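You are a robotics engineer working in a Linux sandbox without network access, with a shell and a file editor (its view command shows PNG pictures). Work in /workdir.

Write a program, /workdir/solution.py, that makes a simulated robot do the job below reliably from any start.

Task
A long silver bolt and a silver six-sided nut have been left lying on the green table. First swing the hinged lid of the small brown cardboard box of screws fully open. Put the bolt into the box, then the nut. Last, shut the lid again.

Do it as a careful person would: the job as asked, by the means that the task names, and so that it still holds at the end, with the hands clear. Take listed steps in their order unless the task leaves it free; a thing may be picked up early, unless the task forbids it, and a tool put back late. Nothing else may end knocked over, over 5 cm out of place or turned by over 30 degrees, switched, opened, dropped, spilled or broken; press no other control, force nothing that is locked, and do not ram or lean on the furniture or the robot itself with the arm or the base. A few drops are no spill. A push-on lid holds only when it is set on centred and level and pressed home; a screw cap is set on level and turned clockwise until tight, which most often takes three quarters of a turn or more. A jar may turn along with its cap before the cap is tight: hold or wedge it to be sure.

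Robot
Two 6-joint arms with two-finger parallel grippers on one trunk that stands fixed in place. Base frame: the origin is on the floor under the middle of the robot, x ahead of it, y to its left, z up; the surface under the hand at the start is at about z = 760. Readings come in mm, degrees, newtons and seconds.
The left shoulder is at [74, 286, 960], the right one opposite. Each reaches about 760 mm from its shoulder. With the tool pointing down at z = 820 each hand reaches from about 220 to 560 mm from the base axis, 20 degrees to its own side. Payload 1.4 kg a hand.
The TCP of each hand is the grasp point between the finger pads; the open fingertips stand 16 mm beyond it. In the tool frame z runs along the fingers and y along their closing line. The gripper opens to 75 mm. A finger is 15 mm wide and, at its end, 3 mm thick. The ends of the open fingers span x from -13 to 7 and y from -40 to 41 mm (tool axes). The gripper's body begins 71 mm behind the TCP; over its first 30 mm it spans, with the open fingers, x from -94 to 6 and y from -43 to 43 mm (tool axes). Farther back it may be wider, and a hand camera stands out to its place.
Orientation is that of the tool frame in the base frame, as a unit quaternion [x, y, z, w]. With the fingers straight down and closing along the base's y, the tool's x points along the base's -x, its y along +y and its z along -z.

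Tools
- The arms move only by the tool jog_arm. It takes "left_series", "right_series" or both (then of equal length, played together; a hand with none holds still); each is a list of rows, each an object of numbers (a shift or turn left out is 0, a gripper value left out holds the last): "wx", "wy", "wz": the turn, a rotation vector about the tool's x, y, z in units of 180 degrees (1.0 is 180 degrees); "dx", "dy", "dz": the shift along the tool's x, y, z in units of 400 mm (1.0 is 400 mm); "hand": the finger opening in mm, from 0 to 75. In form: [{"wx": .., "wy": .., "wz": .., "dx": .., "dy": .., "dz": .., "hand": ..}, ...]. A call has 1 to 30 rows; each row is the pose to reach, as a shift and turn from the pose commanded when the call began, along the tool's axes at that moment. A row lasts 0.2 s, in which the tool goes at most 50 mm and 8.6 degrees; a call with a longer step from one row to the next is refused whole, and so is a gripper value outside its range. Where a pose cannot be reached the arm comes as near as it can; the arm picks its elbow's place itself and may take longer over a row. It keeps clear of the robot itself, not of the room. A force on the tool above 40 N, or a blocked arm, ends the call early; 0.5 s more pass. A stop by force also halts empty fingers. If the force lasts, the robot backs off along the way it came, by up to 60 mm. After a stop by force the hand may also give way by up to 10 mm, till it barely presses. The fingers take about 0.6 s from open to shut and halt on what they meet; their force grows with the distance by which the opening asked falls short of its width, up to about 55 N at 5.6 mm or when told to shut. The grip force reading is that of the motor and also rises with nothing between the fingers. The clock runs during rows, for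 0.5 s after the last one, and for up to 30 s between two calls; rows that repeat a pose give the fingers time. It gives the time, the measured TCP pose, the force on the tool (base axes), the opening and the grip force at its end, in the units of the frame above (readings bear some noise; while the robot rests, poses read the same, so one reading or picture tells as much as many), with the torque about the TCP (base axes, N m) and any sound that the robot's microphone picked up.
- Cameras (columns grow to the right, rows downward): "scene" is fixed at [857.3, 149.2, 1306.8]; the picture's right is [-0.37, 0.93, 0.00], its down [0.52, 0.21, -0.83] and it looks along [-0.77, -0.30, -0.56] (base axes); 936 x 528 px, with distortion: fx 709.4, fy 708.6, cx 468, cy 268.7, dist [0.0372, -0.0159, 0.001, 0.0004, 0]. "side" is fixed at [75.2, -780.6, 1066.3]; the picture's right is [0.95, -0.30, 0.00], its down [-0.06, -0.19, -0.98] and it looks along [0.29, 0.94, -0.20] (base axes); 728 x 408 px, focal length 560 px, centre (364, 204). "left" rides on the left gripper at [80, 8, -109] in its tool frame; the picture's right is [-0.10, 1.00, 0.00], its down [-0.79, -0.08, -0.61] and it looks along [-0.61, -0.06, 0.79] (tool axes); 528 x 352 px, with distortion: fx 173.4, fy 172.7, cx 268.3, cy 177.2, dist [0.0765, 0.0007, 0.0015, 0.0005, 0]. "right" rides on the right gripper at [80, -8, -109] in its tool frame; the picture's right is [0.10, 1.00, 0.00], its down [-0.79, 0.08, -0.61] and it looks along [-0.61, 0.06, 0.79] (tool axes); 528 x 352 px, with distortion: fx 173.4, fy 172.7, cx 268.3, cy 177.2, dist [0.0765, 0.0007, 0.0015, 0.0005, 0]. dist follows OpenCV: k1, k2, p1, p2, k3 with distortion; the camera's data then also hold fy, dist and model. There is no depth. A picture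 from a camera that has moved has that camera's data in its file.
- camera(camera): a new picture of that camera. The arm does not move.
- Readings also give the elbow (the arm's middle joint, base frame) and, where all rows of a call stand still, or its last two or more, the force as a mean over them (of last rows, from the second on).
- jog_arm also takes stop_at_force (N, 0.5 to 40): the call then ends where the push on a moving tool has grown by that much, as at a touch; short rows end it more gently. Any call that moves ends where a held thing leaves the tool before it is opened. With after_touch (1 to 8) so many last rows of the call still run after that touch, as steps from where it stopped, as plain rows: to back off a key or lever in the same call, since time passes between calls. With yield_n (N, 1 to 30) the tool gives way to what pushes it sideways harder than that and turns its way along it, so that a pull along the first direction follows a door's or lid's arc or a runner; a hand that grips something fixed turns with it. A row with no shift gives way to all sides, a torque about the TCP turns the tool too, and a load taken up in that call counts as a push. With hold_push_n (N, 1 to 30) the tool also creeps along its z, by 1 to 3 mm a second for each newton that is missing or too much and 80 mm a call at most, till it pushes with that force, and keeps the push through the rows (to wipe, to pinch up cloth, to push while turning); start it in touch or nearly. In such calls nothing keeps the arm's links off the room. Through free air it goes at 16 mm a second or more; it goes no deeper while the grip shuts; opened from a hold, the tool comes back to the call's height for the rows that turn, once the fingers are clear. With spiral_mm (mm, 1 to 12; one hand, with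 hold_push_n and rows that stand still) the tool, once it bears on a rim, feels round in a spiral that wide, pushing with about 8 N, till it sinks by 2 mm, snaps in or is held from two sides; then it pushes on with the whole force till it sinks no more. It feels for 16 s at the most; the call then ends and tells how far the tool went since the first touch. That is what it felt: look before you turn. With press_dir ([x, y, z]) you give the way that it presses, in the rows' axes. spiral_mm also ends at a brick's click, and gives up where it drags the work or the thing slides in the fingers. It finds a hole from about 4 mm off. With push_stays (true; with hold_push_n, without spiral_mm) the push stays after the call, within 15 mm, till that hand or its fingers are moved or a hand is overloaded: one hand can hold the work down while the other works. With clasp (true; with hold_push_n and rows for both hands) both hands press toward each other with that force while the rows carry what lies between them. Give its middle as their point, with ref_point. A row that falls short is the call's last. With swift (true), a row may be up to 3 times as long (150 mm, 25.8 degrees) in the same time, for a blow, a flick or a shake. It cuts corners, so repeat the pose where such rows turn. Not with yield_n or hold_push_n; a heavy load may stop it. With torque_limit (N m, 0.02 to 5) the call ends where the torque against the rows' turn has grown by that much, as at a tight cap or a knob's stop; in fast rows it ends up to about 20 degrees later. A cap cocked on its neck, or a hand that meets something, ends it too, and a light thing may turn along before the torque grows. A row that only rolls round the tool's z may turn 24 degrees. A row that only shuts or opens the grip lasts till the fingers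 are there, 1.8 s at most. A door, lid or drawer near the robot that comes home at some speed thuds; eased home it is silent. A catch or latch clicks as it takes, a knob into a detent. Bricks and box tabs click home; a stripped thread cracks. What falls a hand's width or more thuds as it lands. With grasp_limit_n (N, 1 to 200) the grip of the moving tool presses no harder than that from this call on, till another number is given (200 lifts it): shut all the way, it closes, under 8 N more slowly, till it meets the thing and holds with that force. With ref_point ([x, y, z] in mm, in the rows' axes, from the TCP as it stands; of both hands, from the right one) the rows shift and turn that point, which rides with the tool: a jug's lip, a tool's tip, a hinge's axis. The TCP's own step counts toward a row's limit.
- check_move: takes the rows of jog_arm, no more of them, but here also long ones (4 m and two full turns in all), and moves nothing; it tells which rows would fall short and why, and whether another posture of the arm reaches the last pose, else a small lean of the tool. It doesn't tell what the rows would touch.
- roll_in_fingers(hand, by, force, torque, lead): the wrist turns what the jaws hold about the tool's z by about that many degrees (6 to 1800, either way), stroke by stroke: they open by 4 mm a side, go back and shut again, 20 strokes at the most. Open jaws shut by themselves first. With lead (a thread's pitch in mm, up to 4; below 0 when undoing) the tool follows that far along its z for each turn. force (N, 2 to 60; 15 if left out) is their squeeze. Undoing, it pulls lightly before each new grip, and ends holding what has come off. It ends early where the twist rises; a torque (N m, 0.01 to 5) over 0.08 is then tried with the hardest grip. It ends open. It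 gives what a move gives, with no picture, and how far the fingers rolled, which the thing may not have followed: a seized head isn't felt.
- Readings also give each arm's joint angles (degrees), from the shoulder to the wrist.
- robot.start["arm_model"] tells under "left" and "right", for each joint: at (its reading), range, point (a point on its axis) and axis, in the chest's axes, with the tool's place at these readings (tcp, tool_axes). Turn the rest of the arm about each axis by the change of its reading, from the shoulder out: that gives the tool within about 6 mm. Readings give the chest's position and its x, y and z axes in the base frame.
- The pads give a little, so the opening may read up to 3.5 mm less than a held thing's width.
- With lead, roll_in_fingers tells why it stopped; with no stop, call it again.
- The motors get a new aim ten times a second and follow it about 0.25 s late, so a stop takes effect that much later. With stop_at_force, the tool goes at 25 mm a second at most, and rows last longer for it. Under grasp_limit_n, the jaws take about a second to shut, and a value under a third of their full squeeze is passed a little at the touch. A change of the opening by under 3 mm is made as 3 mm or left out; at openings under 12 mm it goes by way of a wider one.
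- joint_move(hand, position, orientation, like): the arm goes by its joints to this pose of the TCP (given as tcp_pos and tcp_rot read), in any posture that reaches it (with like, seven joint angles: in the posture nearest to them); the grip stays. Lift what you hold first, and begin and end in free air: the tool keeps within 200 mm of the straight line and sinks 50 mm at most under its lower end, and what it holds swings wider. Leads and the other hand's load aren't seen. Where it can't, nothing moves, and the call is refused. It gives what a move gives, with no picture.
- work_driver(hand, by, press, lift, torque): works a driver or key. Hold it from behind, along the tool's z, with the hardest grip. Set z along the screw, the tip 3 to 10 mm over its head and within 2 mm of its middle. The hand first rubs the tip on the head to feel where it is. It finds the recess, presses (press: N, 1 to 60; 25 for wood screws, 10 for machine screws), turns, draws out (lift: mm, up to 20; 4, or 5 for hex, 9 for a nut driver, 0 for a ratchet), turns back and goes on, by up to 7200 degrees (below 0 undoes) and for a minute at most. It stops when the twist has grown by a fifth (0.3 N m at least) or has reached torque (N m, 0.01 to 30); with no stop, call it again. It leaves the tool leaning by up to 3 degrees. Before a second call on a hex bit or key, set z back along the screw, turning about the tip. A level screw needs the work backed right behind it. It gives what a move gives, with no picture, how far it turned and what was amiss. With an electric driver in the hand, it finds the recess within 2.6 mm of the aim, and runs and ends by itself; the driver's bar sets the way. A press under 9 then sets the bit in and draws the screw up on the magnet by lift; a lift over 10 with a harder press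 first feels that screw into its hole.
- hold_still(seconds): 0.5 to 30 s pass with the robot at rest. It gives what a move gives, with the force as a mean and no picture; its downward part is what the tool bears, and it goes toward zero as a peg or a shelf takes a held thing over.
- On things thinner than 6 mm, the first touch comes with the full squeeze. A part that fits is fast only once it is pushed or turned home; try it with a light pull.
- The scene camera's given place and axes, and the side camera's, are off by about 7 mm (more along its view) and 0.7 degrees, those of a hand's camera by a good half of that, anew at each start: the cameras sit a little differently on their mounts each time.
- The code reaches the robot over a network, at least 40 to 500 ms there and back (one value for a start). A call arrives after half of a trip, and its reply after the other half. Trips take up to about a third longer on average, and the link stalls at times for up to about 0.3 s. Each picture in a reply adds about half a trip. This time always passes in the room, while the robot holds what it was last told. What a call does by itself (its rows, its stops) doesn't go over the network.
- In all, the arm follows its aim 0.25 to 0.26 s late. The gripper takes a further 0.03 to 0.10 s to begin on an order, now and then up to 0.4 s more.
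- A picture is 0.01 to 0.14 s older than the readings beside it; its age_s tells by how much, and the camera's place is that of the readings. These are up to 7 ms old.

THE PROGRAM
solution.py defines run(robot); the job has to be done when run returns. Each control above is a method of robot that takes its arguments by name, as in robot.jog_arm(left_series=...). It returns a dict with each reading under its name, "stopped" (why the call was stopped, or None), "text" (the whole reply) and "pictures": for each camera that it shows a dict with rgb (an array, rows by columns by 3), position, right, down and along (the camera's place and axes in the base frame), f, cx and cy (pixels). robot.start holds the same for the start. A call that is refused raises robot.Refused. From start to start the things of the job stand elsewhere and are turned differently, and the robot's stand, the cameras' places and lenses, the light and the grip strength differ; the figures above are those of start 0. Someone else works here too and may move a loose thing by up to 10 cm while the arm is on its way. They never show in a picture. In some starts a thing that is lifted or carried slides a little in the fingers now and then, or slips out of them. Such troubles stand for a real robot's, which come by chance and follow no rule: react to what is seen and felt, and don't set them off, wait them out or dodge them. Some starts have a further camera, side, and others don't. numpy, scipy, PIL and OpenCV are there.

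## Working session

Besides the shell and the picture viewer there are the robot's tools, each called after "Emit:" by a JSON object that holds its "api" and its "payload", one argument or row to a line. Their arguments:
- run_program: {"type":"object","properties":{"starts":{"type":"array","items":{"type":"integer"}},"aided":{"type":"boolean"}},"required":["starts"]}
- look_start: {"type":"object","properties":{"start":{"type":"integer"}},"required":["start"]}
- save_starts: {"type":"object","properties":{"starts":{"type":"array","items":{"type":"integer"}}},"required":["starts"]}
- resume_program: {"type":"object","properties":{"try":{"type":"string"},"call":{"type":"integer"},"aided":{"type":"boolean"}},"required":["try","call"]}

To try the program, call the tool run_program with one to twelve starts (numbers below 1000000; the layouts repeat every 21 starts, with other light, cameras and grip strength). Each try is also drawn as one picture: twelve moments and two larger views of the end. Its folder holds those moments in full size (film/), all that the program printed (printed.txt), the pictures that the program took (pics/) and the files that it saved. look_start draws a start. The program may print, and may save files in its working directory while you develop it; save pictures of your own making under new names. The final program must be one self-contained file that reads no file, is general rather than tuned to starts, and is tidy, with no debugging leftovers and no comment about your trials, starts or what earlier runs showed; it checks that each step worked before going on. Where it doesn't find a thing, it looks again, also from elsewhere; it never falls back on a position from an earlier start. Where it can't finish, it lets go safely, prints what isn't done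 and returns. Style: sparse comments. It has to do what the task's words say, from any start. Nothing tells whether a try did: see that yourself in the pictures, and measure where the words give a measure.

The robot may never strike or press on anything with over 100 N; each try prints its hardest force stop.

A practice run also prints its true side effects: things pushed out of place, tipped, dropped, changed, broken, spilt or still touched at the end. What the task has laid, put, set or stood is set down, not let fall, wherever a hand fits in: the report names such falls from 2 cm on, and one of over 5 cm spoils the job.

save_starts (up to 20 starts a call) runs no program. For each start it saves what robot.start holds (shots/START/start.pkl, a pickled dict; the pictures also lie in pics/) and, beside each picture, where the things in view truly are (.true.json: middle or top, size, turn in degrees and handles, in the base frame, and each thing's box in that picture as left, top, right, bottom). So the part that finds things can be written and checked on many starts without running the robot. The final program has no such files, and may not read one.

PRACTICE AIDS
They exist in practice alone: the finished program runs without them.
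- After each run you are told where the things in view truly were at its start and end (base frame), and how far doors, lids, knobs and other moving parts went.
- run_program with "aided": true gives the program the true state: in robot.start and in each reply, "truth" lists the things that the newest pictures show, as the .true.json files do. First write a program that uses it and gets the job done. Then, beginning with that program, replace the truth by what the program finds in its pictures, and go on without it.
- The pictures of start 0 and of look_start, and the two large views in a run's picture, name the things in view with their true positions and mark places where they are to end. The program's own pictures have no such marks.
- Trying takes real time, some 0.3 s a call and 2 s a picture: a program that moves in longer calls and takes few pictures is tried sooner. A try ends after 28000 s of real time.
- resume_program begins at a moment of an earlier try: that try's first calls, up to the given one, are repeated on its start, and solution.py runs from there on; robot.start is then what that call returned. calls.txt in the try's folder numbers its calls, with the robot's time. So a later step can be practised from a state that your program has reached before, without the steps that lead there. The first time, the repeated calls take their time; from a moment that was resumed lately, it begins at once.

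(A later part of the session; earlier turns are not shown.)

View /tmp/a.png

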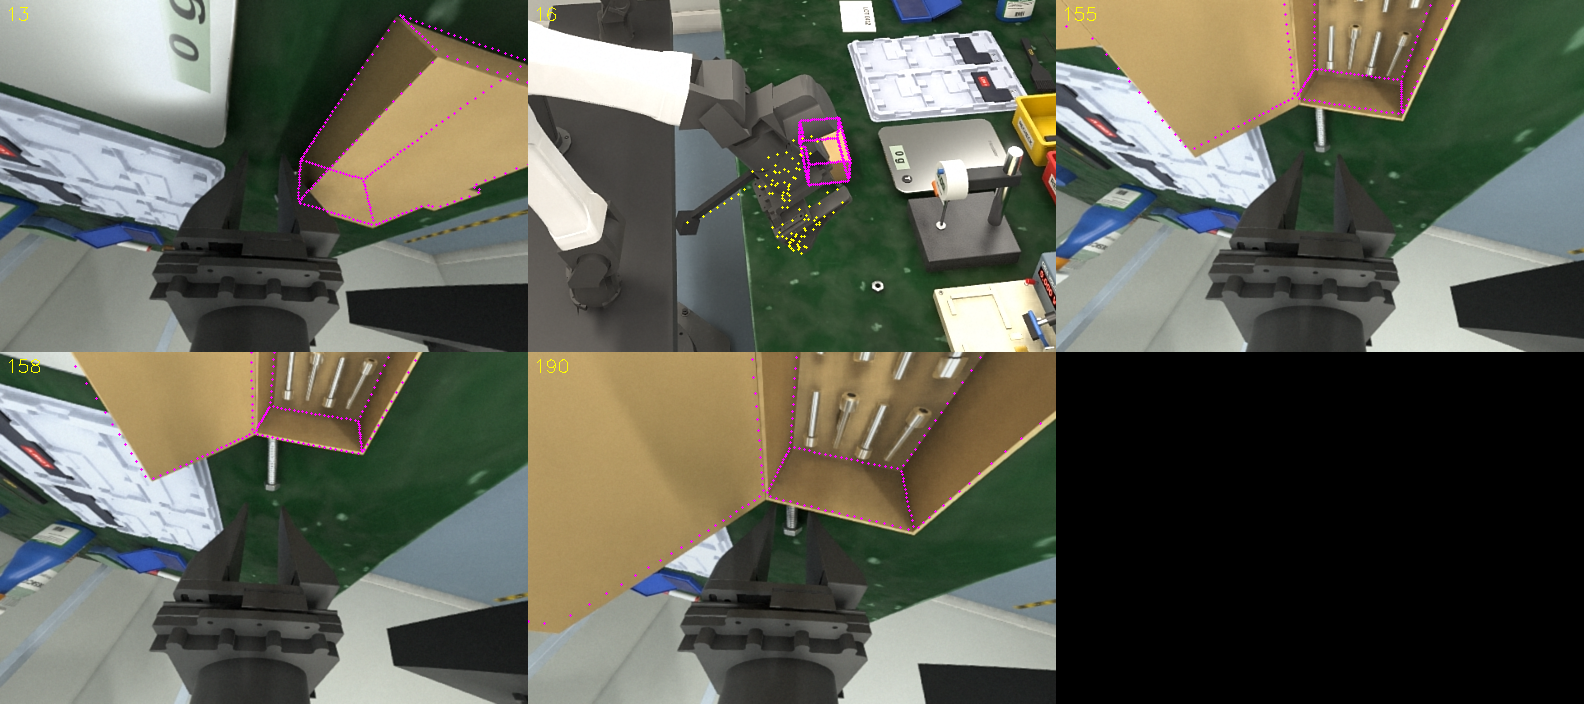

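```bash
cd /workdir/dev; ls -la; wc -l p*.py dbg.py; cat build.sh; cat p6_job.py
```

```text
total 13976
drwxr-xr-x 3 agent agent    4096 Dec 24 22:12 .
drwxr-xr-x 8 agent agent    4096 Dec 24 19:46 ..
-rw-r--r-- 1 agent agent 1692626 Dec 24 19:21 a0.png
-rw-r--r-- 1 agent agent 2143273 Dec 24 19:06 a1.png
-rw-r--r-- 1 agent agent 2612185 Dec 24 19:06 a2.png
drwxr-xr-x 2 agent agent    4096 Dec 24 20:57 bak
-rw-r--r-- 1 agent agent    1527 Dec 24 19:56 base.py
-rwxr-xr-x 1 agent agent     278 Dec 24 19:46 build.sh
-rw-r--r-- 1 agent agent     609 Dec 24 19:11 col.py
-rw-r--r-- 1 agent agent    1068 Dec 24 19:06 common.py
-rw-r--r-- 1 agent agent    5252 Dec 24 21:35 dbg.py
-rwxr-xr-x 1 agent agent     458 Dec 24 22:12 dg.sh
-rw-r--r-- 1 agent agent    1007 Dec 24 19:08 e1.py
-rw-r--r-- 1 agent agent    1508 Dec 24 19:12 e2.py
-rw-r--r-- 1 agent agent    3115 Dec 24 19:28 e3.py
-rw-r--r-- 1 agent agent    2100 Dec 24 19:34 e4.py
-rw-r--r-- 1 agent agent   60835 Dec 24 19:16 fits.pkl
-rw-r--r-- 1 agent agent     814 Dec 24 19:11 fk.py
-rw-r--r-- 1 agent agent     669 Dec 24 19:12 g1.py
-rw-r--r-- 1 agent agent     413 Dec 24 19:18 g2.py
-rw-r--r-- 1 agent agent    3644 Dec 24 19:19 g3.py
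-rw-r--r-- 1 agent agent    2464 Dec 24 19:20 g4.py
-rw-r--r-- 1 agent agent     818 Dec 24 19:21 g5.py
-rw-r--r-- 1 agent agent    1587 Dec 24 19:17 k0.py
-rw-r--r-- 1 agent agent     273 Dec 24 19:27 lay.py
-rw-r--r-- 1 agent agent    1856 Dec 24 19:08 lib0.py
-rw-r--r-- 1 agent agent 3666929 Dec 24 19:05 m0.png
-rw-r--r-- 1 agent agent 3562069 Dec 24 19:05 m1.png
-rw-r--r-- 1 agent agent   10528 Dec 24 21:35 p1_geom.py
-rw-r--r-- 1 agent agent    5961 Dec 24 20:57 p2_arm.py
-rw-r--r-- 1 agent agent   13042 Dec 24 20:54 p3_view.py
-rw-r--r-- 1 agent agent    6626 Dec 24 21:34 p4_parts.py
-rw-r--r-- 1 agent agent   14679 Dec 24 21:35 p5_plan.py
-rw-r--r-- 1 agent agent   18386 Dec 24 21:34 p6_job.py
-rw-r--r-- 1 agent agent     451 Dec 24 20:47 pics.py
-rw-r--r-- 1 agent agent  269268 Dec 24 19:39 rows.pkl
-rwxr-xr-x 1 agent agent     288 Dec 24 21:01 show.sh
-rw-r--r-- 1 agent agent     757 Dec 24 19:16 t1.py
-rw-r--r-- 1 agent agent    1587 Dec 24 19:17 t2.py
-rw-r--r-- 1 agent agent     789 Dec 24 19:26 t3.py
-rw-r--r-- 1 agent agent     415 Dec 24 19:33 t4.py
-rw-r--r-- 1 agent agent     719 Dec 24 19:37 t5.py
-rw-r--r-- 1 agent agent    2291 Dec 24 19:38 t6.py
-rw-r--r-- 1 agent agent    1241 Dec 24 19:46 t7.py
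-rw-r--r-- 1 agent agent     659 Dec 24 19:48 t8.py
-rw-r--r-- 1 agent agent     764 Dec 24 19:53 t9.py
-rwxr-xr-x 1 agent agent     501 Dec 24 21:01 tr.sh
-rw-r--r-- 1 agent agent     936 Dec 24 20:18 u1.py
-rw-r--r-- 1 agent agent     564 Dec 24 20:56 u10.py
-rw-r--r-- 1 agent agent    1143 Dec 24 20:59 u11.py
-rw-r--r-- 1 agent agent    1768 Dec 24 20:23 u2.py
-rw-r--r-- 1 agent agent     797 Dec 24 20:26 u3.py
-rw-r--r-- 1 agent agent     815 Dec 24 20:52 u4.py
-rw-r--r-- 1 agent agent     979 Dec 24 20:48 u5.py
-rw-r--r-- 1 agent agent     811 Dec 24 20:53 u6.py
-rw-r--r-- 1 agent agent     890 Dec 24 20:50 u7.py
-rw-r--r-- 1 agent agent    3002 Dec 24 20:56 u8.py
-rw-r--r-- 1 agent agent    1027 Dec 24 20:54 u9.py
-rw-r--r-- 1 agent agent    6959 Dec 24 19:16 v0.py
-rw-r--r-- 1 agent agent     805 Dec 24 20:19 x1.py
-rw-r--r-- 1 agent agent     157 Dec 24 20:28 x2.py
-rw-r--r-- 1 agent agent     611 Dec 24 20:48 x3.py
  253 p1_geom.py
  118 p2_arm.py
  279 p3_view.py
  137 p4_parts.py
  283 p5_plan.py
  420 p6_job.py
    8 pics.py
   84 dbg.py
 1582 total
#!/bin/bash
cd /workdir/dev
if [ "$1" = final ]; then cat p1_geom.py p2_arm.py p3_view.py p4_parts.py p5_plan.py p6_job.py > ../solution.py
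else cat p1_geom.py p2_arm.py p3_view.py p4_parts.py p5_plan.py p6_job.py dbg.py > ../solution.py; fi
python -m py_compile ../solution.py


class Job:
    def __init__(self, robot):
        self.robot, self.belief = robot, Belief()
        self.belief.add("box", [30, 30, 10])
        self.belief.add("lid", [2])
        self.arms = {side: Arm(robot, side, self.belief) for side in SIDES}
        self.room = Room(self.belief)
        self.cameras = sorted(robot.start["pictures"], key=lambda name: name in SIDES)
        self.known = False
        self.sightings = []
        self.empty = []  # places where a closer look found no part
        self.holder = None
        self.inside = {}  # the parts in the box, and their places along it
        self.todo = ["open the lid", "put in the bolt", "put in the nut", "shut the lid"]
        self.doubts = []

    # Seeing

    def view(self, name, picture=None):
        arm = self.arms.get(name)
        view = View(name, picture or self.robot.camera(camera=name)["pictures"][name], self.belief, arm)
        if arm and arm is not self.holder and arm.calibrated < 2:
            arm.calibrated += fit_fingers(view)
        return view

    def look(self, *names, lid_moved=False):
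        """Bring box and lid up to date, with the other cameras too if need be. Returns the views, or None."""
        views = [self.view(name) for name in names]
        angles = LID_ANGLES if lid_moved else [self.belief.lid()]
        if self.known and track_box(views, angles):
            return views
        views += [self.view(name) for name in self.cameras if name not in names]
        yaws = self.belief.get("box")[2] + np.arange(-30, 31, 15) if self.known else range(-180, 180, 15)
        if not (self.known and track_box(views, LID_ANGLES) or find_box(views, yaws, angles)
                or not lid_moved and find_box(views, yaws, LID_ANGLES)):
            return None
        self.known = True
        return views

    def take_stock(self, views):
        """Note where there is room, and where the parts that are still out lie."""
        for view in views:
            self.room.carve(view)
            self.sightings += find_parts(view)
        for part in (BOLT, NUT):
            mine = [s for s in self.sightings
                    if s.part is part and (s.whole or all(norm(s.centre - place) > 20 for place in self.empty))]
            if mine and part not in self.inside:
                self.room.parts[part] = likeliest(mine)

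    def on_table(self, part):
        """Where the part lies, if it was seen well."""
        sighting = self.room.parts.get(part)
        return sighting if sighting and sighting.weight >= 0.5 else None

    def survey(self):
        """Step back and look at everything."""
        self.park_both()
        views = self.look(*self.cameras, lid_moved=self.known)
        for arm in self.lookouts() if views is None else ():
            views = self.look(arm.side, lid_moved=True)
            if views:
                self.park(arm)
                break
        if views is None:
            raise Stuck("the box is not in sight")
        self.sightings = [s._replace(weight=0.35) for s in self.room.parts.values()]
        self.take_stock(views)

    def lookouts(self):
        """Take the hands to other viewpoints, one after the other."""
        for arm in self.arms.values():
            for x, y, yaw, pitch in LOOKOUTS:
                for height in (170, 220):
                    q, margin = arm.solve(np.array([x, y * arm.sign, TABLE + height]), aim(yaw * arm.sign, pitch))
                    if margin > 2 and (not self.known or self.room.risk(arm, q, WIDE, lid=self.belief.lid()) < 0.3):
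                        self.travel(arm, q, WIDE)
                        yield arm
                        break
            self.park(arm)

    def persist(self, find):
        """Look from other places too, until find() gives something."""
        result = find()
        for arm in self.lookouts() if result is None else ():
            self.take_stock([self.view(arm.side)])
            result = find()
            if result is not None:
                break
        return result

    def peer(self, part):
        """Look into the box. Returns whether the part was seen there."""
        move = plan_peering(self.room, self.arms.values(), self.belief.lid())
        views = move and self.begin(move, NUT.opening) and self.look(move.arm.side)
        found = find_in_box(views[0]) if views else {}
        if part in found:
            self.inside[part] = found[part]
        return part in found

    # Moving

    def travel(self, arm, goal, grip, load=None, skip=None):
        """Returns whether the arm got there."""
        way = [goal]
        if self.known:
            opening = max(grip, arm.opening)
            way = plan_travel(self.room, arm, goal, opening, lid=self.belief.lid(), load=load, skip=skip, margin=18.0)
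        stopped = arm.follow(way, 35.0 if load is None else 20.0, grip)
        if not stopped:
            arm.trim()
        elif load is None or arm.opening > 5:
            self.room.blocked[arm.side].append(arm.q)
        return not stopped and norm(arm.pose()[0] - arm.pose(goal)[0]) < 20

    def park(self, arm):
        q, _ = arm.solve(np.array([320.0, 315.0 * arm.sign, TABLE + 190]), aim(-10 * arm.sign, 30))
        for _ in range(2):
            if abs(arm.q - q).max() > 6:
                self.travel(arm, q, WIDE)

    def park_both(self):
        for arm in self.arms.values():
            self.park(arm)

    def begin(self, move, grip, **conditions):
        """Bring the move's arm to its first point, with the other arm out of the way."""
        for arm in self.arms.values():
            if arm is not move.arm:
                self.park(arm)
        return self.travel(move.arm, move.arm.solve(move.way[0], move.R, move.in_tool)[0], grip, **conditions)

    def sweep(self, move, points, step=10.0):
        arm = move.arm
        q, margin = arm.solve(np.array(points), np.array([move.R] * len(points)), move.in_tool, arm.q)
        return margin.min() > 0 and not arm.follow(q, step)

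    def box_stayed(self, arm):
        """Look again. Returns how far the box has shifted, or None if that calls for a new plan."""
        before, lid = self.belief.get("box"), self.belief.lid()
        seen = self.look(arm.side, "scene")
        change = self.belief.get("box") - before
        if seen and norm(change[:2]) < 10 and abs(change[2]) < 5 and abs(self.belief.lid() - lid) < 8:
            return np.append(change[:2], 0)
        return None

    # The lid

    def open_lid(self):
        for _ in range(6):
            if self.belief.lid() > LID_OPEN - 4:
                return
            self.lift_lid()
            self.survey()
        raise Stuck("the lid does not open")

    def lift_lid(self):
        belief = self.belief
        move = self.persist(lambda: plan_opening(self.room, self.arms.values(), belief.lid()))
        if move is None:
            raise Stuck("the lid's tab is out of reach")
        arm, start = move.arm, 0 if belief.lid() < 23 else belief.lid() - 15
        if not self.begin(move, WIDE):
            return
        shift = np.zeros(3)
        for point, within in zip(move.way[1:3], (1.5, None)):
            change = self.box_stayed(arm)
            if change is None:
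                return
            shift += change
            arm.go(point + shift, move.R, move.in_tool, step=7.0, within=within)
        for end in (50, 104):
            if end > start:
                if not (self.sweep(move, belief.from_box(opening_arc(start, end)))
                        and self.look(arm.side, "scene", lid_moved=True) and belief.lid() > end - 20):
                    return
                start = end
        for _ in range(3):
            rest = LID_OPEN - belief.lid()
            if rest < 1.5:
                break
            push = belief.from_box(on_lid(66, LID_OPEN + 0.5)) - belief.from_box(on_lid(66, belief.lid()))
            arm.go(arm.point(move.in_tool) + push, move.R, move.in_tool, step=4.0)
            belief.reset("lid", belief.lid() + rest / 2, 5.0)
            self.look(arm.side, "scene")
        self.sweep(move, [belief.from_box(on_lid(72, 80))])

    def shut_lid(self):
        for _ in range(6):
            if self.belief.lid() < 2.5:
                return
            self.lower_lid()
            self.survey()
        raise Stuck("the lid does not shut")

    def lower_lid(self):
        move = self.persist(lambda: plan_shutting(self.room, self.arms.values(), self.belief.lid()))
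        if move is None:
            raise Stuck("the lid is out of reach")
        arm = move.arm
        shift = self.box_stayed(arm) if self.begin(move, WIDE) else None
        if shift is None:
            return
        way = move.way + shift
        arm.go(way[0], move.R, move.in_tool, step=8.0, within=3.0)
        if self.sweep(move, way[1:-1], 7.0) and self.sweep(move, [way[-1] - 3 * UP], 1.0):
            self.belief.reset("lid", 0.0, 5.0)
        self.sweep(move, [way[-1] + 40 * UP], 15.0)

    # The parts

    def drop_for(self, arm, part, pitch):
        lid = self.belief.lid() if self.belief.lid() > 100 else LID_OPEN
        nut = self.room.parts.get(NUT)
        other = 34 if nut and nut.centre[1] > self.belief.get("box")[1] else -34
        return plan_drop(self.room, arm, part, pitch, lid, self.inside.get(BOLT, other))

    def grasp_for_box(self, part):
        return plan_grasp(self.room, self.arms.values(), self.room.parts[part], max(self.belief.lid(), LID_OPEN),
                          lambda arm, pitch: self.drop_for(arm, part, pitch))

    def grasp_for_shift(self, part):
        return plan_grasp(self.room, self.arms.values(), self.room.parts[part], self.belief.lid(),
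                          lambda arm, pitch: plan_shift(self.room, arm, part, pitch))

    def locate(self, part):
        return self.persist(lambda: self.on_table(part)) or self.room.parts.get(part)

    def hover(self, part, plan):
        """Bring a hand over a part. Returns the move that will take it, or None."""
        for _ in range(4):
            move = plan(part)
            if move is None:
                return None
            views = self.begin(move, part.opening) and self.look(move.arm.side, "scene")
            if not views:
                break
            self.room.carve(views[0])
            before = self.room.parts.pop(part)
            sighting = find_near(views[0], before)
            if sighting is None:
                self.empty.append(before.centre)
                break
            self.room.parts[part] = sighting
            twist = twist_between(before, sighting)
            if norm(sighting.centre - before.centre) < 6 and abs(twist) < 8:
                R = rot("z", twist) @ move.R
                margin = move.arm.solve(np.array(move.way), R, move.in_tool, move.arm.q)[1]
                return move._replace(R=R) if margin.min() > 2 else move
        self.room.failed[part].append(move.R)
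        return None

    def descend(self, part, move):
        """Lower the fingers around the part, keeping it in view. Returns where it lies, or None."""
        arm, R, target = move.arm, move.R, self.room.parts[part]
        for height in (24, 6):
            if arm.go(grasp_spot(target, R, move.pitch) + way_up(R) * height, R, move.in_tool, step=10.0, within=1.8):
                self.room.failed[part].append(R)
                return None
            view = self.view(arm.side)
            sighting = find_near(view, target)
            if norm(sighting.centre - target.centre) > 12 if sighting else is_gone(view, target):
                return None
            target = sighting if sighting and sighting.whole else target
        return target

    def touch_down(self, move, target):
        """Stand the fingertips on the table, with the part in their middle."""
        arm, R, pad = move.arm, move.R, move.in_tool
        goal = grasp_spot(target, R, move.pitch)
        for attempt in range(3):
            if attempt:
                arm.go(goal + way_up(R) * 6, R, pad, step=5.0, within=1.8)
            arm.go(goal - 5 * UP, R, pad, step=5.0)
            view = self.view(arm.side)
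            view.mask_hand(spare=2)
            sighting = find_near(view, target)
            if not sighting or not sighting.whole:
                return
            # The touch tells the table's height, and so how far along its line of sight the part lies.
            rise = np.clip(arm.point(pad)[2] - tip_drop(R, pad, arm.opening) - TABLE, -6, 6)
            sight = view.pose()[0] - sighting.centre
            miss = (grasp_spot(sighting, R, move.pitch) + sight * rise / sight[2] - arm.point(pad)) * [1, 1, 0]
            if norm(miss @ R * [1, 0.5, 1]) < target.part.slack or norm(miss) > 12:
                return
            goal = goal + miss

    def pick(self, part, plan):
        """Take a part off the table. Returns the move that did it, or None."""
        move = self.hover(part, plan)
        if move is None:
            return None
        arm, R, pad = move.arm, move.R, move.in_tool
        target = self.descend(part, move)
        if target is None:
            arm.go(move.way[0], R, pad)
            return None
        self.touch_down(move, target)
        spot = arm.point(pad)
        # A leaning hand has to sink as its fingers close, or the upper one passes over the part.
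        arm.go(spot - 3 * UP, R, pad, step=3.0, grip=part.width + 7)
        arm.set_grip(0)
        self.holder = arm
        del self.room.parts[part]
        arm.go(spot + way_up(R) * 30, R, pad, step=8.0)
        if self.holds(part):
            return move
        self.room.failed[part].append(R)
        self.let_go()
        return None

    def holds(self, part):
        return self.holder is not None and 5 < self.holder.opening < part.width + 5

    def let_go(self):
        """Open the hand that is shut, with what it may hold lowered first."""
        arm, self.holder = self.holder, None
        if arm is None:
            return
        tip, R = arm.point(), arm.pose()[1]
        if arm.opening > 3:
            arm.go(np.array([*tip[:2], TABLE + 1]), R, step=6.0, stop_at_force=15)
        arm.set_grip(arm.opening + 10)
        arm.go(tip + UP * max(TABLE + 60 - tip[2], 0), R)

    def set_down(self, part, move, shift=0.0):
        """Lower the part along the move's way, let it go if it got there, and rise. Returns whether it did."""
        arm, way = move.arm, np.array(move.way) + shift
        for k, point in enumerate(way):
            if arm.go(point, move.R, move.in_tool, step=8.0, within=None if k else 2.5) or not self.holds(part):
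                break
        down = self.holds(part) and norm(arm.point(move.in_tool) - way[-1]) < 15
        if down:
            arm.set_grip(arm.opening + 8)
            self.holder = None
        arm.go(way[0], move.R, move.in_tool, step=10.0)
        return down

    def put_aside(self, part, grasp):
        """Lay the held part where it can be taken with the lid open."""
        move = self.holds(part) and plan_shift(self.room, grasp.arm, part, grasp.pitch)
        if move and self.begin(move, 0, load=load_balls(part, grasp.pitch)):
            self.set_down(part, move)
        self.let_go()

    def carry_to_box(self, part, grasp):
        """Returns where along the box the part was set down, or None."""
        for _ in range(4):
            move = self.holds(part) and self.drop_for(grasp.arm, part, grasp.pitch)
            if not move:
                break
            arrived = self.begin(move, 0, load=load_balls(part, grasp.pitch))
            shift = self.box_stayed(grasp.arm)
            if arrived and shift is not None and self.holds(part) and self.set_down(part, move, shift):
                origin, R = self.belief.box()
                return (move.way[-1] + shift - origin) @ R[:, 1]
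        self.put_aside(part, grasp)
        return None

    def clear_the_way(self):
        """Move the parts that the open lid would put out of reach."""
        for part in (BOLT, NUT):
            for _ in range(3):
                if part in self.inside or not self.locate(part) or self.grasp_for_box(part):
                    break
                grasp = self.persist(lambda: self.grasp_for_shift(part)) and self.pick(part, self.grasp_for_shift)
                if grasp:
                    self.put_aside(part, grasp)
                self.survey()

    def put_in(self, part):
        lifted = False
        for _ in range(8):
            self.open_lid()
            if lifted and not self.on_table(part) and self.peer(part):
                return
            if not self.locate(part):
                if not lifted:
                    raise Stuck(f"the {part.name} is not in sight")
                self.doubts.append(f"The {part.name} slipped from the fingers and was not seen again.")
                return
            if not self.grasp_for_box(part):
                if not self.grasp_for_shift(part):
                    self.shut_lid()
                self.clear_the_way()
                continue
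            grasp = self.pick(part, self.grasp_for_box)
            lifted = lifted or grasp is not None
            place = self.carry_to_box(part, grasp) if grasp else None
            seen = place is not None and self.peer(part)
            self.survey()
            if seen or place is not None and not self.on_table(part):
                self.inside.setdefault(part, place)
                self.room.parts.pop(part, None)
                return
        raise Stuck(f"the {part.name} could not be brought into the box")

    def work(self):
        views = [self.view(name, picture) for name, picture in self.robot.start["pictures"].items()]
        self.known = find_box(sorted(views, key=lambda view: view.name != "scene"), range(-180, 180, 15), [0])
        if self.known:
            self.take_stock(views)
        self.survey()
        self.clear_the_way()
        for step in (self.open_lid, lambda: self.put_in(BOLT), lambda: self.put_in(NUT), self.shut_lid):
            step()
            self.todo.pop(0)


def run(robot):
    job = Job(robot)
    try:
        job.work()
        print(*job.doubts or ["Done: the bolt and the nut are in the box, and its lid is shut."])
    except (Stuck, robot.Refused) as trouble:
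        print(f"Not done: {', '.join(job.todo)} ({trouble}).", *job.doubts)
        job.let_go()
        job.park_both()
```

```bash
cd /workdir/dev; cat p5_plan.py
```

```text
def fill_with_balls(low, high, spacing):
    axes = [np.linspace(a + 0.4 * spacing, b - 0.4 * spacing, max(2, round((b - a) / spacing))) for a, b in zip(low, high)]
    return [[*centre, 0.55 * spacing] for centre in product(*axes)]


def hand_balls(opening, sign):
    """The hand as balls (tool x, y, z, radius): its fingers, and the rest."""
    heights, fronts, thicks = np.array(FINGER_SLICES, float)[::-1].T
    fingers = []
    for z in np.arange(15.0, -64, -5):
        front, thick = np.interp(z, heights, fronts), np.interp(z, heights, thicks)
        for x, side in product(np.linspace(front + 1, 6, int((7 - front) / 6) + 2), (1, -1)):
            fingers += [[x, side * (opening / 2 + y), z, 1.5] for y in (1.0, thick - 1)]
    rest = [[x, 7.5 * sign, -109, 8] for x in range(0, 70, 10)] + [[80, 7.5 * sign, -116, 22]]
    for block, spacing in zip(HAND_BLOCKS, (12, 16, 22)):
        rest += fill_with_balls(*block, spacing)
    return np.array(fingers), np.array(rest, float)


def part_balls(part, centre, axis):
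    half = max(part.length / 2 - 9, 0)
    return np.array([[*(centre + s * axis), 10] for s in np.linspace(-half, half, int(half / 4) + 1)])


def lying(sighting):
    return part_balls(sighting.part, sighting.centre + UP * 7, rot("z", sighting.yaw)[:, 0])


class Room:
    """What the arms must keep clear of. Clutter is all that was never seen in front of the green table."""

    CELL = 8.0
    CORNER = np.array([240.0, -560.0, TABLE + 4])

    def __init__(self, belief):
        self.belief = belief
        self.cells = self.CORNER + self.CELL * np.moveaxis(np.indices((62, 140, 28)), 0, -1)
        self.free = np.zeros(self.cells.shape[:3], bool)
        self.clutter = None
        self.parts = {}
        self.failed = {BOLT: [], NUT: []}  # how the hand was turned in grasps that came to nothing
        self.blocked = {side: [] for side in SIDES}  # postures at which an arm got no farther

    def carve(self, view):
        left = ~self.free
        u = view.pixels(self.cells[left], view.pose())
        green = cv2.morphologyEx(view.green * (view.smooth[..., 1] > 20), cv2.MORPH_OPEN, np.ones((3, 3), np.uint8))
        self.free[left] = view.visible(u) & (sample(green, u) > 0.8)
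        self.clutter = None

    def to_clutter(self, points):
        if self.clutter is None:
            origin, R = self.belief.box()
            by_box = (abs(((self.cells[:, :, 0] - origin) @ R)[..., :2]) < BOX[:2] + 25).all(-1)
            self.free[by_box, 0] = True
            table = self.free[:, :, 0]
            taken = binary_opening(np.pad(~table & (table.cumsum(0) > 0), 4, "edge"), np.ones((5, 5)))[4:-4, 4:-4]
            solid = np.pad(taken[..., None] & ~self.free, ((0, 0), (0, 0), (0, 12)))
            solid[-1, :, 0] = True
            self.clutter = (distance_transform_edt(~solid) - 0.5) * self.CELL
        return map_coordinates(self.clutter, np.moveaxis((points - self.CORNER) / self.CELL, -1, 0), order=1, mode="nearest")

    def to_box(self, points, radius, lid):
        origin, R = self.belief.box()
        local, quads = (points - origin) @ R, box_quads(lid)
        gaps = np.maximum(quads.min((0, 1)) - local, local - quads.max((0, 1))).max(-1)
        near = gaps < radius + 30
        gaps[near] = np.inf
        for quad in quads:
            edges, offset = quad[[1, 3]] - quad[0], local[near] - quad[0]
            foot = np.clip(offset @ edges.T / (edges ** 2).sum(1), 0, 1) @ edges
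            gaps[near] = np.minimum(gaps[near], norm(offset - foot))
        return gaps - radius - CARD

    def hides(self, eye, centre, lid):
        """Whether the box is in the way of a camera's view of a spot on the table."""
        origin, R = self.belief.box()
        points = centre + np.array([[9, 0, 8], [-9, 0, 8], [0, 9, 8], [0, -9, 8]])
        return first_hit(box_quads(lid), (eye - origin) @ R, (points - origin) @ R).min() < 1

    def risk(self, arm, q, opening, lid=None, load=None, skip=None, margin=10.0):
        """A cost for each posture: 0 with room to spare, 1 or more where it would touch something."""
        p, R, axes, joints = arm.chain.joints(q + arm.offset())
        fingers, rest = hand_balls(opening, arm.sign)
        balls = np.concatenate([rest, fingers] if load is None else [rest, fingers, load])
        links = [joints[4] + 25 * axes[4], joints[3], 0.7 * joints[3] + 0.3 * joints[2]]
        points = np.concatenate([np.stack(links, -2), p[..., None, :] + balls[:, :3] @ R.swapaxes(-1, -2)], -2)
        radius = np.concatenate([[42, 48, 40], balls[:, 3]])
        to_base = np.maximum(points[..., 0] - 170, points[..., 2] - 855)
        to_shoulders = norm((points - arm.chain.point[1])[..., ::2]) - 58
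        to_other_arm = points[..., 1] * arm.sign + 225
        gaps = [(self.to_clutter(points) - radius, 18.0), (to_base - radius, 20.0), (to_shoulders - radius, 25.0),
                (to_other_arm - radius, 25.0), ((points[..., 2] - TABLE - radius)[..., :len(rest)], 25.0)]
        gaps += [(norm(q - posture)[..., None], 20.0) for posture in self.blocked[arm.side]]
        if lid is not None:
            gaps.append((self.to_box(points, radius, lid), margin))
        for part, sighting in self.parts.items():
            if part is not skip:
                gaps += [(norm(points - ball[:3]) - radius - ball[3], 6.0) for ball in lying(sighting)]
        return np.max([np.maximum(1 - gap.min(-1) / wanted, 0) ** 2 for gap, wanted in gaps], 0)


Move = namedtuple("Move", "cost arm R in_tool way pitch")


def cheapest(room, options, opening, **conditions):
    """The best move; its own cost is added to those of nearing joint limits and obstacles."""
    ranked = []
    for arm in {option.arm.side: option.arm for option in options}.values():
        mine = [option for option in options if option.arm is arm]
        ways = np.array([option.way for option in mine])
        turns = np.repeat([[option.R] for option in mine], ways.shape[1], 1)
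        tools = np.array([option.R @ option.in_tool for option in mine])[:, None]
        q, margin = arm.solve(ways - tools, turns, np.zeros(3))
        margin, spare = margin.min(1), q[..., 2].min(1) - LEAST_BEND
        strain = np.maximum(12 - margin, 0) ** 2 / 40 + np.maximum(20 - spare, 0) ** 2 / 60
        ranked += [(o.cost + s, o, w) for o, s, w, good in zip(mine, strain, q, (margin > 4) & (spare > 0)) if good]
    best = None
    for cost, option, q in sorted(ranked, key=lambda r: r[0]):
        if best and cost >= best.cost:
            break
        risk = room.risk(option.arm, q, opening, **conditions).max()
        if risk < 1 and (best is None or cost + 10 * risk < best.cost):
            best = option._replace(cost=cost + 10 * risk)
    return best


def pad_point(pitch):
    """The point of the fingertips that goes to the middle of a low part."""
    return TIP + [abs(pitch) / 10 * np.sign(pitch), 0, 0]


def tip_drop(R, in_tool, opening):
    """How far the lowest corner of the fingertips lies under a point of the tool."""
    corners = np.array([[x, y, TIP[2]] for x in (-4, 7) for y in (-opening / 2, opening / 2)])
    return float(((in_tool - corners) @ R[2]).max())


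def grip_shift(part, pitch):
    """Along the bolt, the fingers stay clear of the head at whichever end it is."""
    return 0.3 * pitch - 6 if part is BOLT else 0.0


def grasp_spot(sighting, R, pitch):
    """Where the pad point is when the fingertips, around the part, stand on the table."""
    forward = np.cross(UP, R[:, 1])
    forward *= -np.sign(forward @ R[:, 0]) / norm(forward)
    part = sighting.part
    return sighting.centre + grip_shift(part, pitch) * forward + UP * tip_drop(R, pad_point(pitch), part.width)


def way_up(R):
    """Upward, leaning sideways with the fingers."""
    up = UP - (UP @ R[:, 1]) * R[:, 1]
    return up / up[2]


def load_balls(part, pitch):
    R = aim(0, pitch)
    centre = pad_point(pitch) + np.array([-grip_shift(part, pitch), 0, 7 - tip_drop(R, pad_point(pitch), 0)]) @ R
    return part_balls(part, centre, R[0])


def plan_drop(room, arm, part, pitch, lid, other):
    """How to set a part, gripped with this pitch, on the screws. other: the other part's place along the box."""
    options = []
    places = (12, 0, -12) if part is BOLT else (34, 20, 0, -20, -34)
    for yaw, change, roll, across, along in product((-90, 90), (0, 10, -10), (0, 8, -8, 16, -16), (0, -5, 5), places):
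        overlap = max((BOLT.length + NUT.length) / 2 + 4 - abs(along - other), 0)
        R = room.belief.box()[1] @ aim(yaw, pitch + change, roll)
        spot = grasp_spot(Sighting(part, room.belief.from_box([across, along, 0]), 0, True, 1), R, pitch)
        way = [spot + UP * z for z in (BOX[2] + 25, 45, 20 if part is NUT and overlap > 8 else 9)]
        cost = abs(change) / 10 + abs(roll) / 10 + abs(across) / 20 + min(overlap / 4, 4) + (yaw * arm.sign > 0)
        options.append(Move(cost, arm, R, pad_point(pitch), way, pitch))
    return cheapest(room, options, part.width + 8, lid=lid, load=load_balls(part, pitch), skip=part, margin=7.0)


def plan_grasp(room, arms, sighting, lid, then):
    """How to take a part from the table. then(arm, pitch) gives the move that follows, or None."""
    part, options = sighting.part, []
    for arm, pitch in product(arms, (0, 15, 30)):
        if norm(sighting.centre - arm.chain.point[0]) > 720:
            continue
        after = then(arm, pitch)
        if after is None:
            continue
        spins, rolls = ((0, 180), range(-24, 25, 4)) if part is BOLT else (range(0, 360, 15), (0, 6, -6, 11, -11, 16, -16))
        for spin, roll in product(spins, rolls):
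            R = aim(sighting.yaw + spin, pitch, roll)
            way = [grasp_spot(sighting, R, pitch) + way_up(R) * z for z in (60, 30, 0)]
            cost = after.cost + pitch / 12 + (roll / 10) ** 2 + norm(turn_of(after.R @ R.T)) / 120
            if part is NUT:
                cost += (pitch / 20) ** 2 + abs(wrap(spin, 60)) / 15
            cost += sum(3 * ramp(norm(turn_of(tried @ R.T)), 40, 10) for tried in room.failed[part])
            if not room.hides(way[0] + R @ (arm.eye - pad_point(pitch)), sighting.centre, lid):
                options.append(Move(cost, arm, R, pad_point(pitch), way, pitch))
    return cheapest(room, options, part.opening, lid=lid, skip=part) if options else None


def plan_shift(room, arm, part, pitch):
    """How to lay a part on a free spot beside the box."""
    options = []
    for across, along, yaw in product((-70, -40, -100, -10), (150, 180, 120, 210), (60, 30, 90, 0)):
        centre = room.belief.from_box([across, along * arm.sign, 0])
        if centre[0] > 320:
            R = aim(-yaw * arm.sign, pitch)
            spot = grasp_spot(Sighting(part, centre, 0, True, 1), R, pitch)
            cost = abs(across + 60) / 40 + abs(along - 150) / 40 + abs(yaw - 60) / 40
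            options.append(Move(cost, arm, R, pad_point(pitch), [spot + UP * 60, spot], pitch))
    return cheapest(room, options, part.opening + 20, lid=LID_OPEN, load=load_balls(part, pitch), skip=part, margin=30.0)


def finger_tip(R, toward):
    """The inner tip edge of that open finger which lies farther in the given direction."""
    return TIP + [0, np.sign(R[:, 1] @ toward) * WIDE / 2, 0]


def opening_arc(start, end):
    angles = np.linspace(start, end, int(abs(end - start) / 10) + 2)
    return [on_lid(np.interp(angle, [15, 50], [73, 66]), angle) for angle in angles]


def plan_opening(room, arms, lid):
    """The hand leans forward and lifts the lid's tab with its lower finger."""
    options = []
    if lid < 23:
        way = [[-64, 0, 38], [-52, 0, 36], [-37, 0, 38]] + opening_arc(0, LID_OPEN)[::4]
    else:
        arc = opening_arc(lid - 15, LID_OPEN)
        way = [arc[0] + [-30, 0, 20], arc[0] + [-15, 0, 10], arc[0], arc[-1]]
    for arm, yaw, lean, swing in product(arms, (-90, 90), (55, 45, 65), (0, 15, -15, 30, -30)):
        R = room.belief.box()[1] @ rot("z", swing) @ rot("y", -lean) @ aim(yaw)
        cost = abs(lean - 55) / 8 + abs(swing) / 8 - arm.sign * room.belief.get("box")[1] / 100
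        options.append(Move(cost, arm, R, finger_tip(R, -UP), room.belief.from_box(way), 0))
    return cheapest(room, options, WIDE)


def plan_shutting(room, arms, lid):
    """The far finger reaches behind the lid and draws it down."""
    options, box = [], room.belief.box()[1]
    behind = rot("y", lid) @ (18 * UP)
    for arm, yaw, pitch, lean, along in product(arms, (-90, 90), (0, 15, 30, 45), (0, 10, 18), (0, 25)):
        way = [on_lid(105, lid) + behind, on_lid(62, lid) + behind] + [on_lid(62, a) for a in np.linspace(lid, 0, 9)]
        R = box @ rot("y", -lean) @ aim(yaw, pitch)
        tip = finger_tip(R, box[:, 0]) + [5.5 * (pitch > 0), 0, 0]
        way = room.belief.from_box(np.array(way) + [0, -np.sign(yaw) * along, 0])
        options.append(Move(pitch / 20 + lean / 8 + along / 12, arm, R, tip, way, pitch))
    return cheapest(room, options, WIDE)


def plan_travel(room, arm, goal, opening, **conditions):
    """Waypoints to a posture: straight if that is safe, else by a higher way, nearer to the robot."""
    (p0, R0), (p1, R1) = arm.pose(), arm.pose(goal)
    middle = (arm.q + goal) / 2
    pm, Rm = arm.pose(middle)
    ends = room.risk(arm, np.array([arm.q, goal]), opening, **conditions).max()
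    ways = [[goal]]
    for lift, pull in product((0, 30, 70, 120, 170), (0, 80, 160)):
        height = max(min(p0[2], p1[2]), TABLE + BOX[2] + 40) + lift
        stops = [(p0, R0, arm.q), (pm - [pull, 0, 0], Rm, middle), (p1, R1, goal)]
        solved = [arm.solve(np.array([*p[:2], max(p[2], height)]), R, np.zeros(3), seed) for p, R, seed in stops]
        ways.append([q for q, margin in solved if margin > 2 and q[2] > LEAST_BEND + 6] + [goal])
    best = None
    for way in ways:
        risk = room.risk(arm, arm.chain.divide(arm.q, way, 12.0), opening, **conditions)
        cost = max(risk.max(), ends) + risk.mean() / 2
        if risk.max() <= ends + 0.02 and ends < 0.5:
            return way
        if best is None or cost < best[0]:
            best = cost, way
    return best[1]


def plan_peering(room, arms, lid):
    """A place over the box from which the hand camera sees its whole floor."""
    options = []
    for arm, yaw, pitch, lean in product(arms, (-90, 90), (0, 15, 30), (0, 10)):
        R = room.belief.box()[1] @ rot("y", -lean) @ aim(yaw, pitch)
        spot = room.belief.from_box([1.5 * lean, np.sign(yaw) * (10 + 1.5 * pitch), 85 + pitch])
        options.append(Move(pitch / 10 + lean / 10 + norm(arm.point() - spot) / 100, arm, R, TIP, [spot], pitch))
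    return cheapest(room, options, NUT.opening, lid=lid)
```

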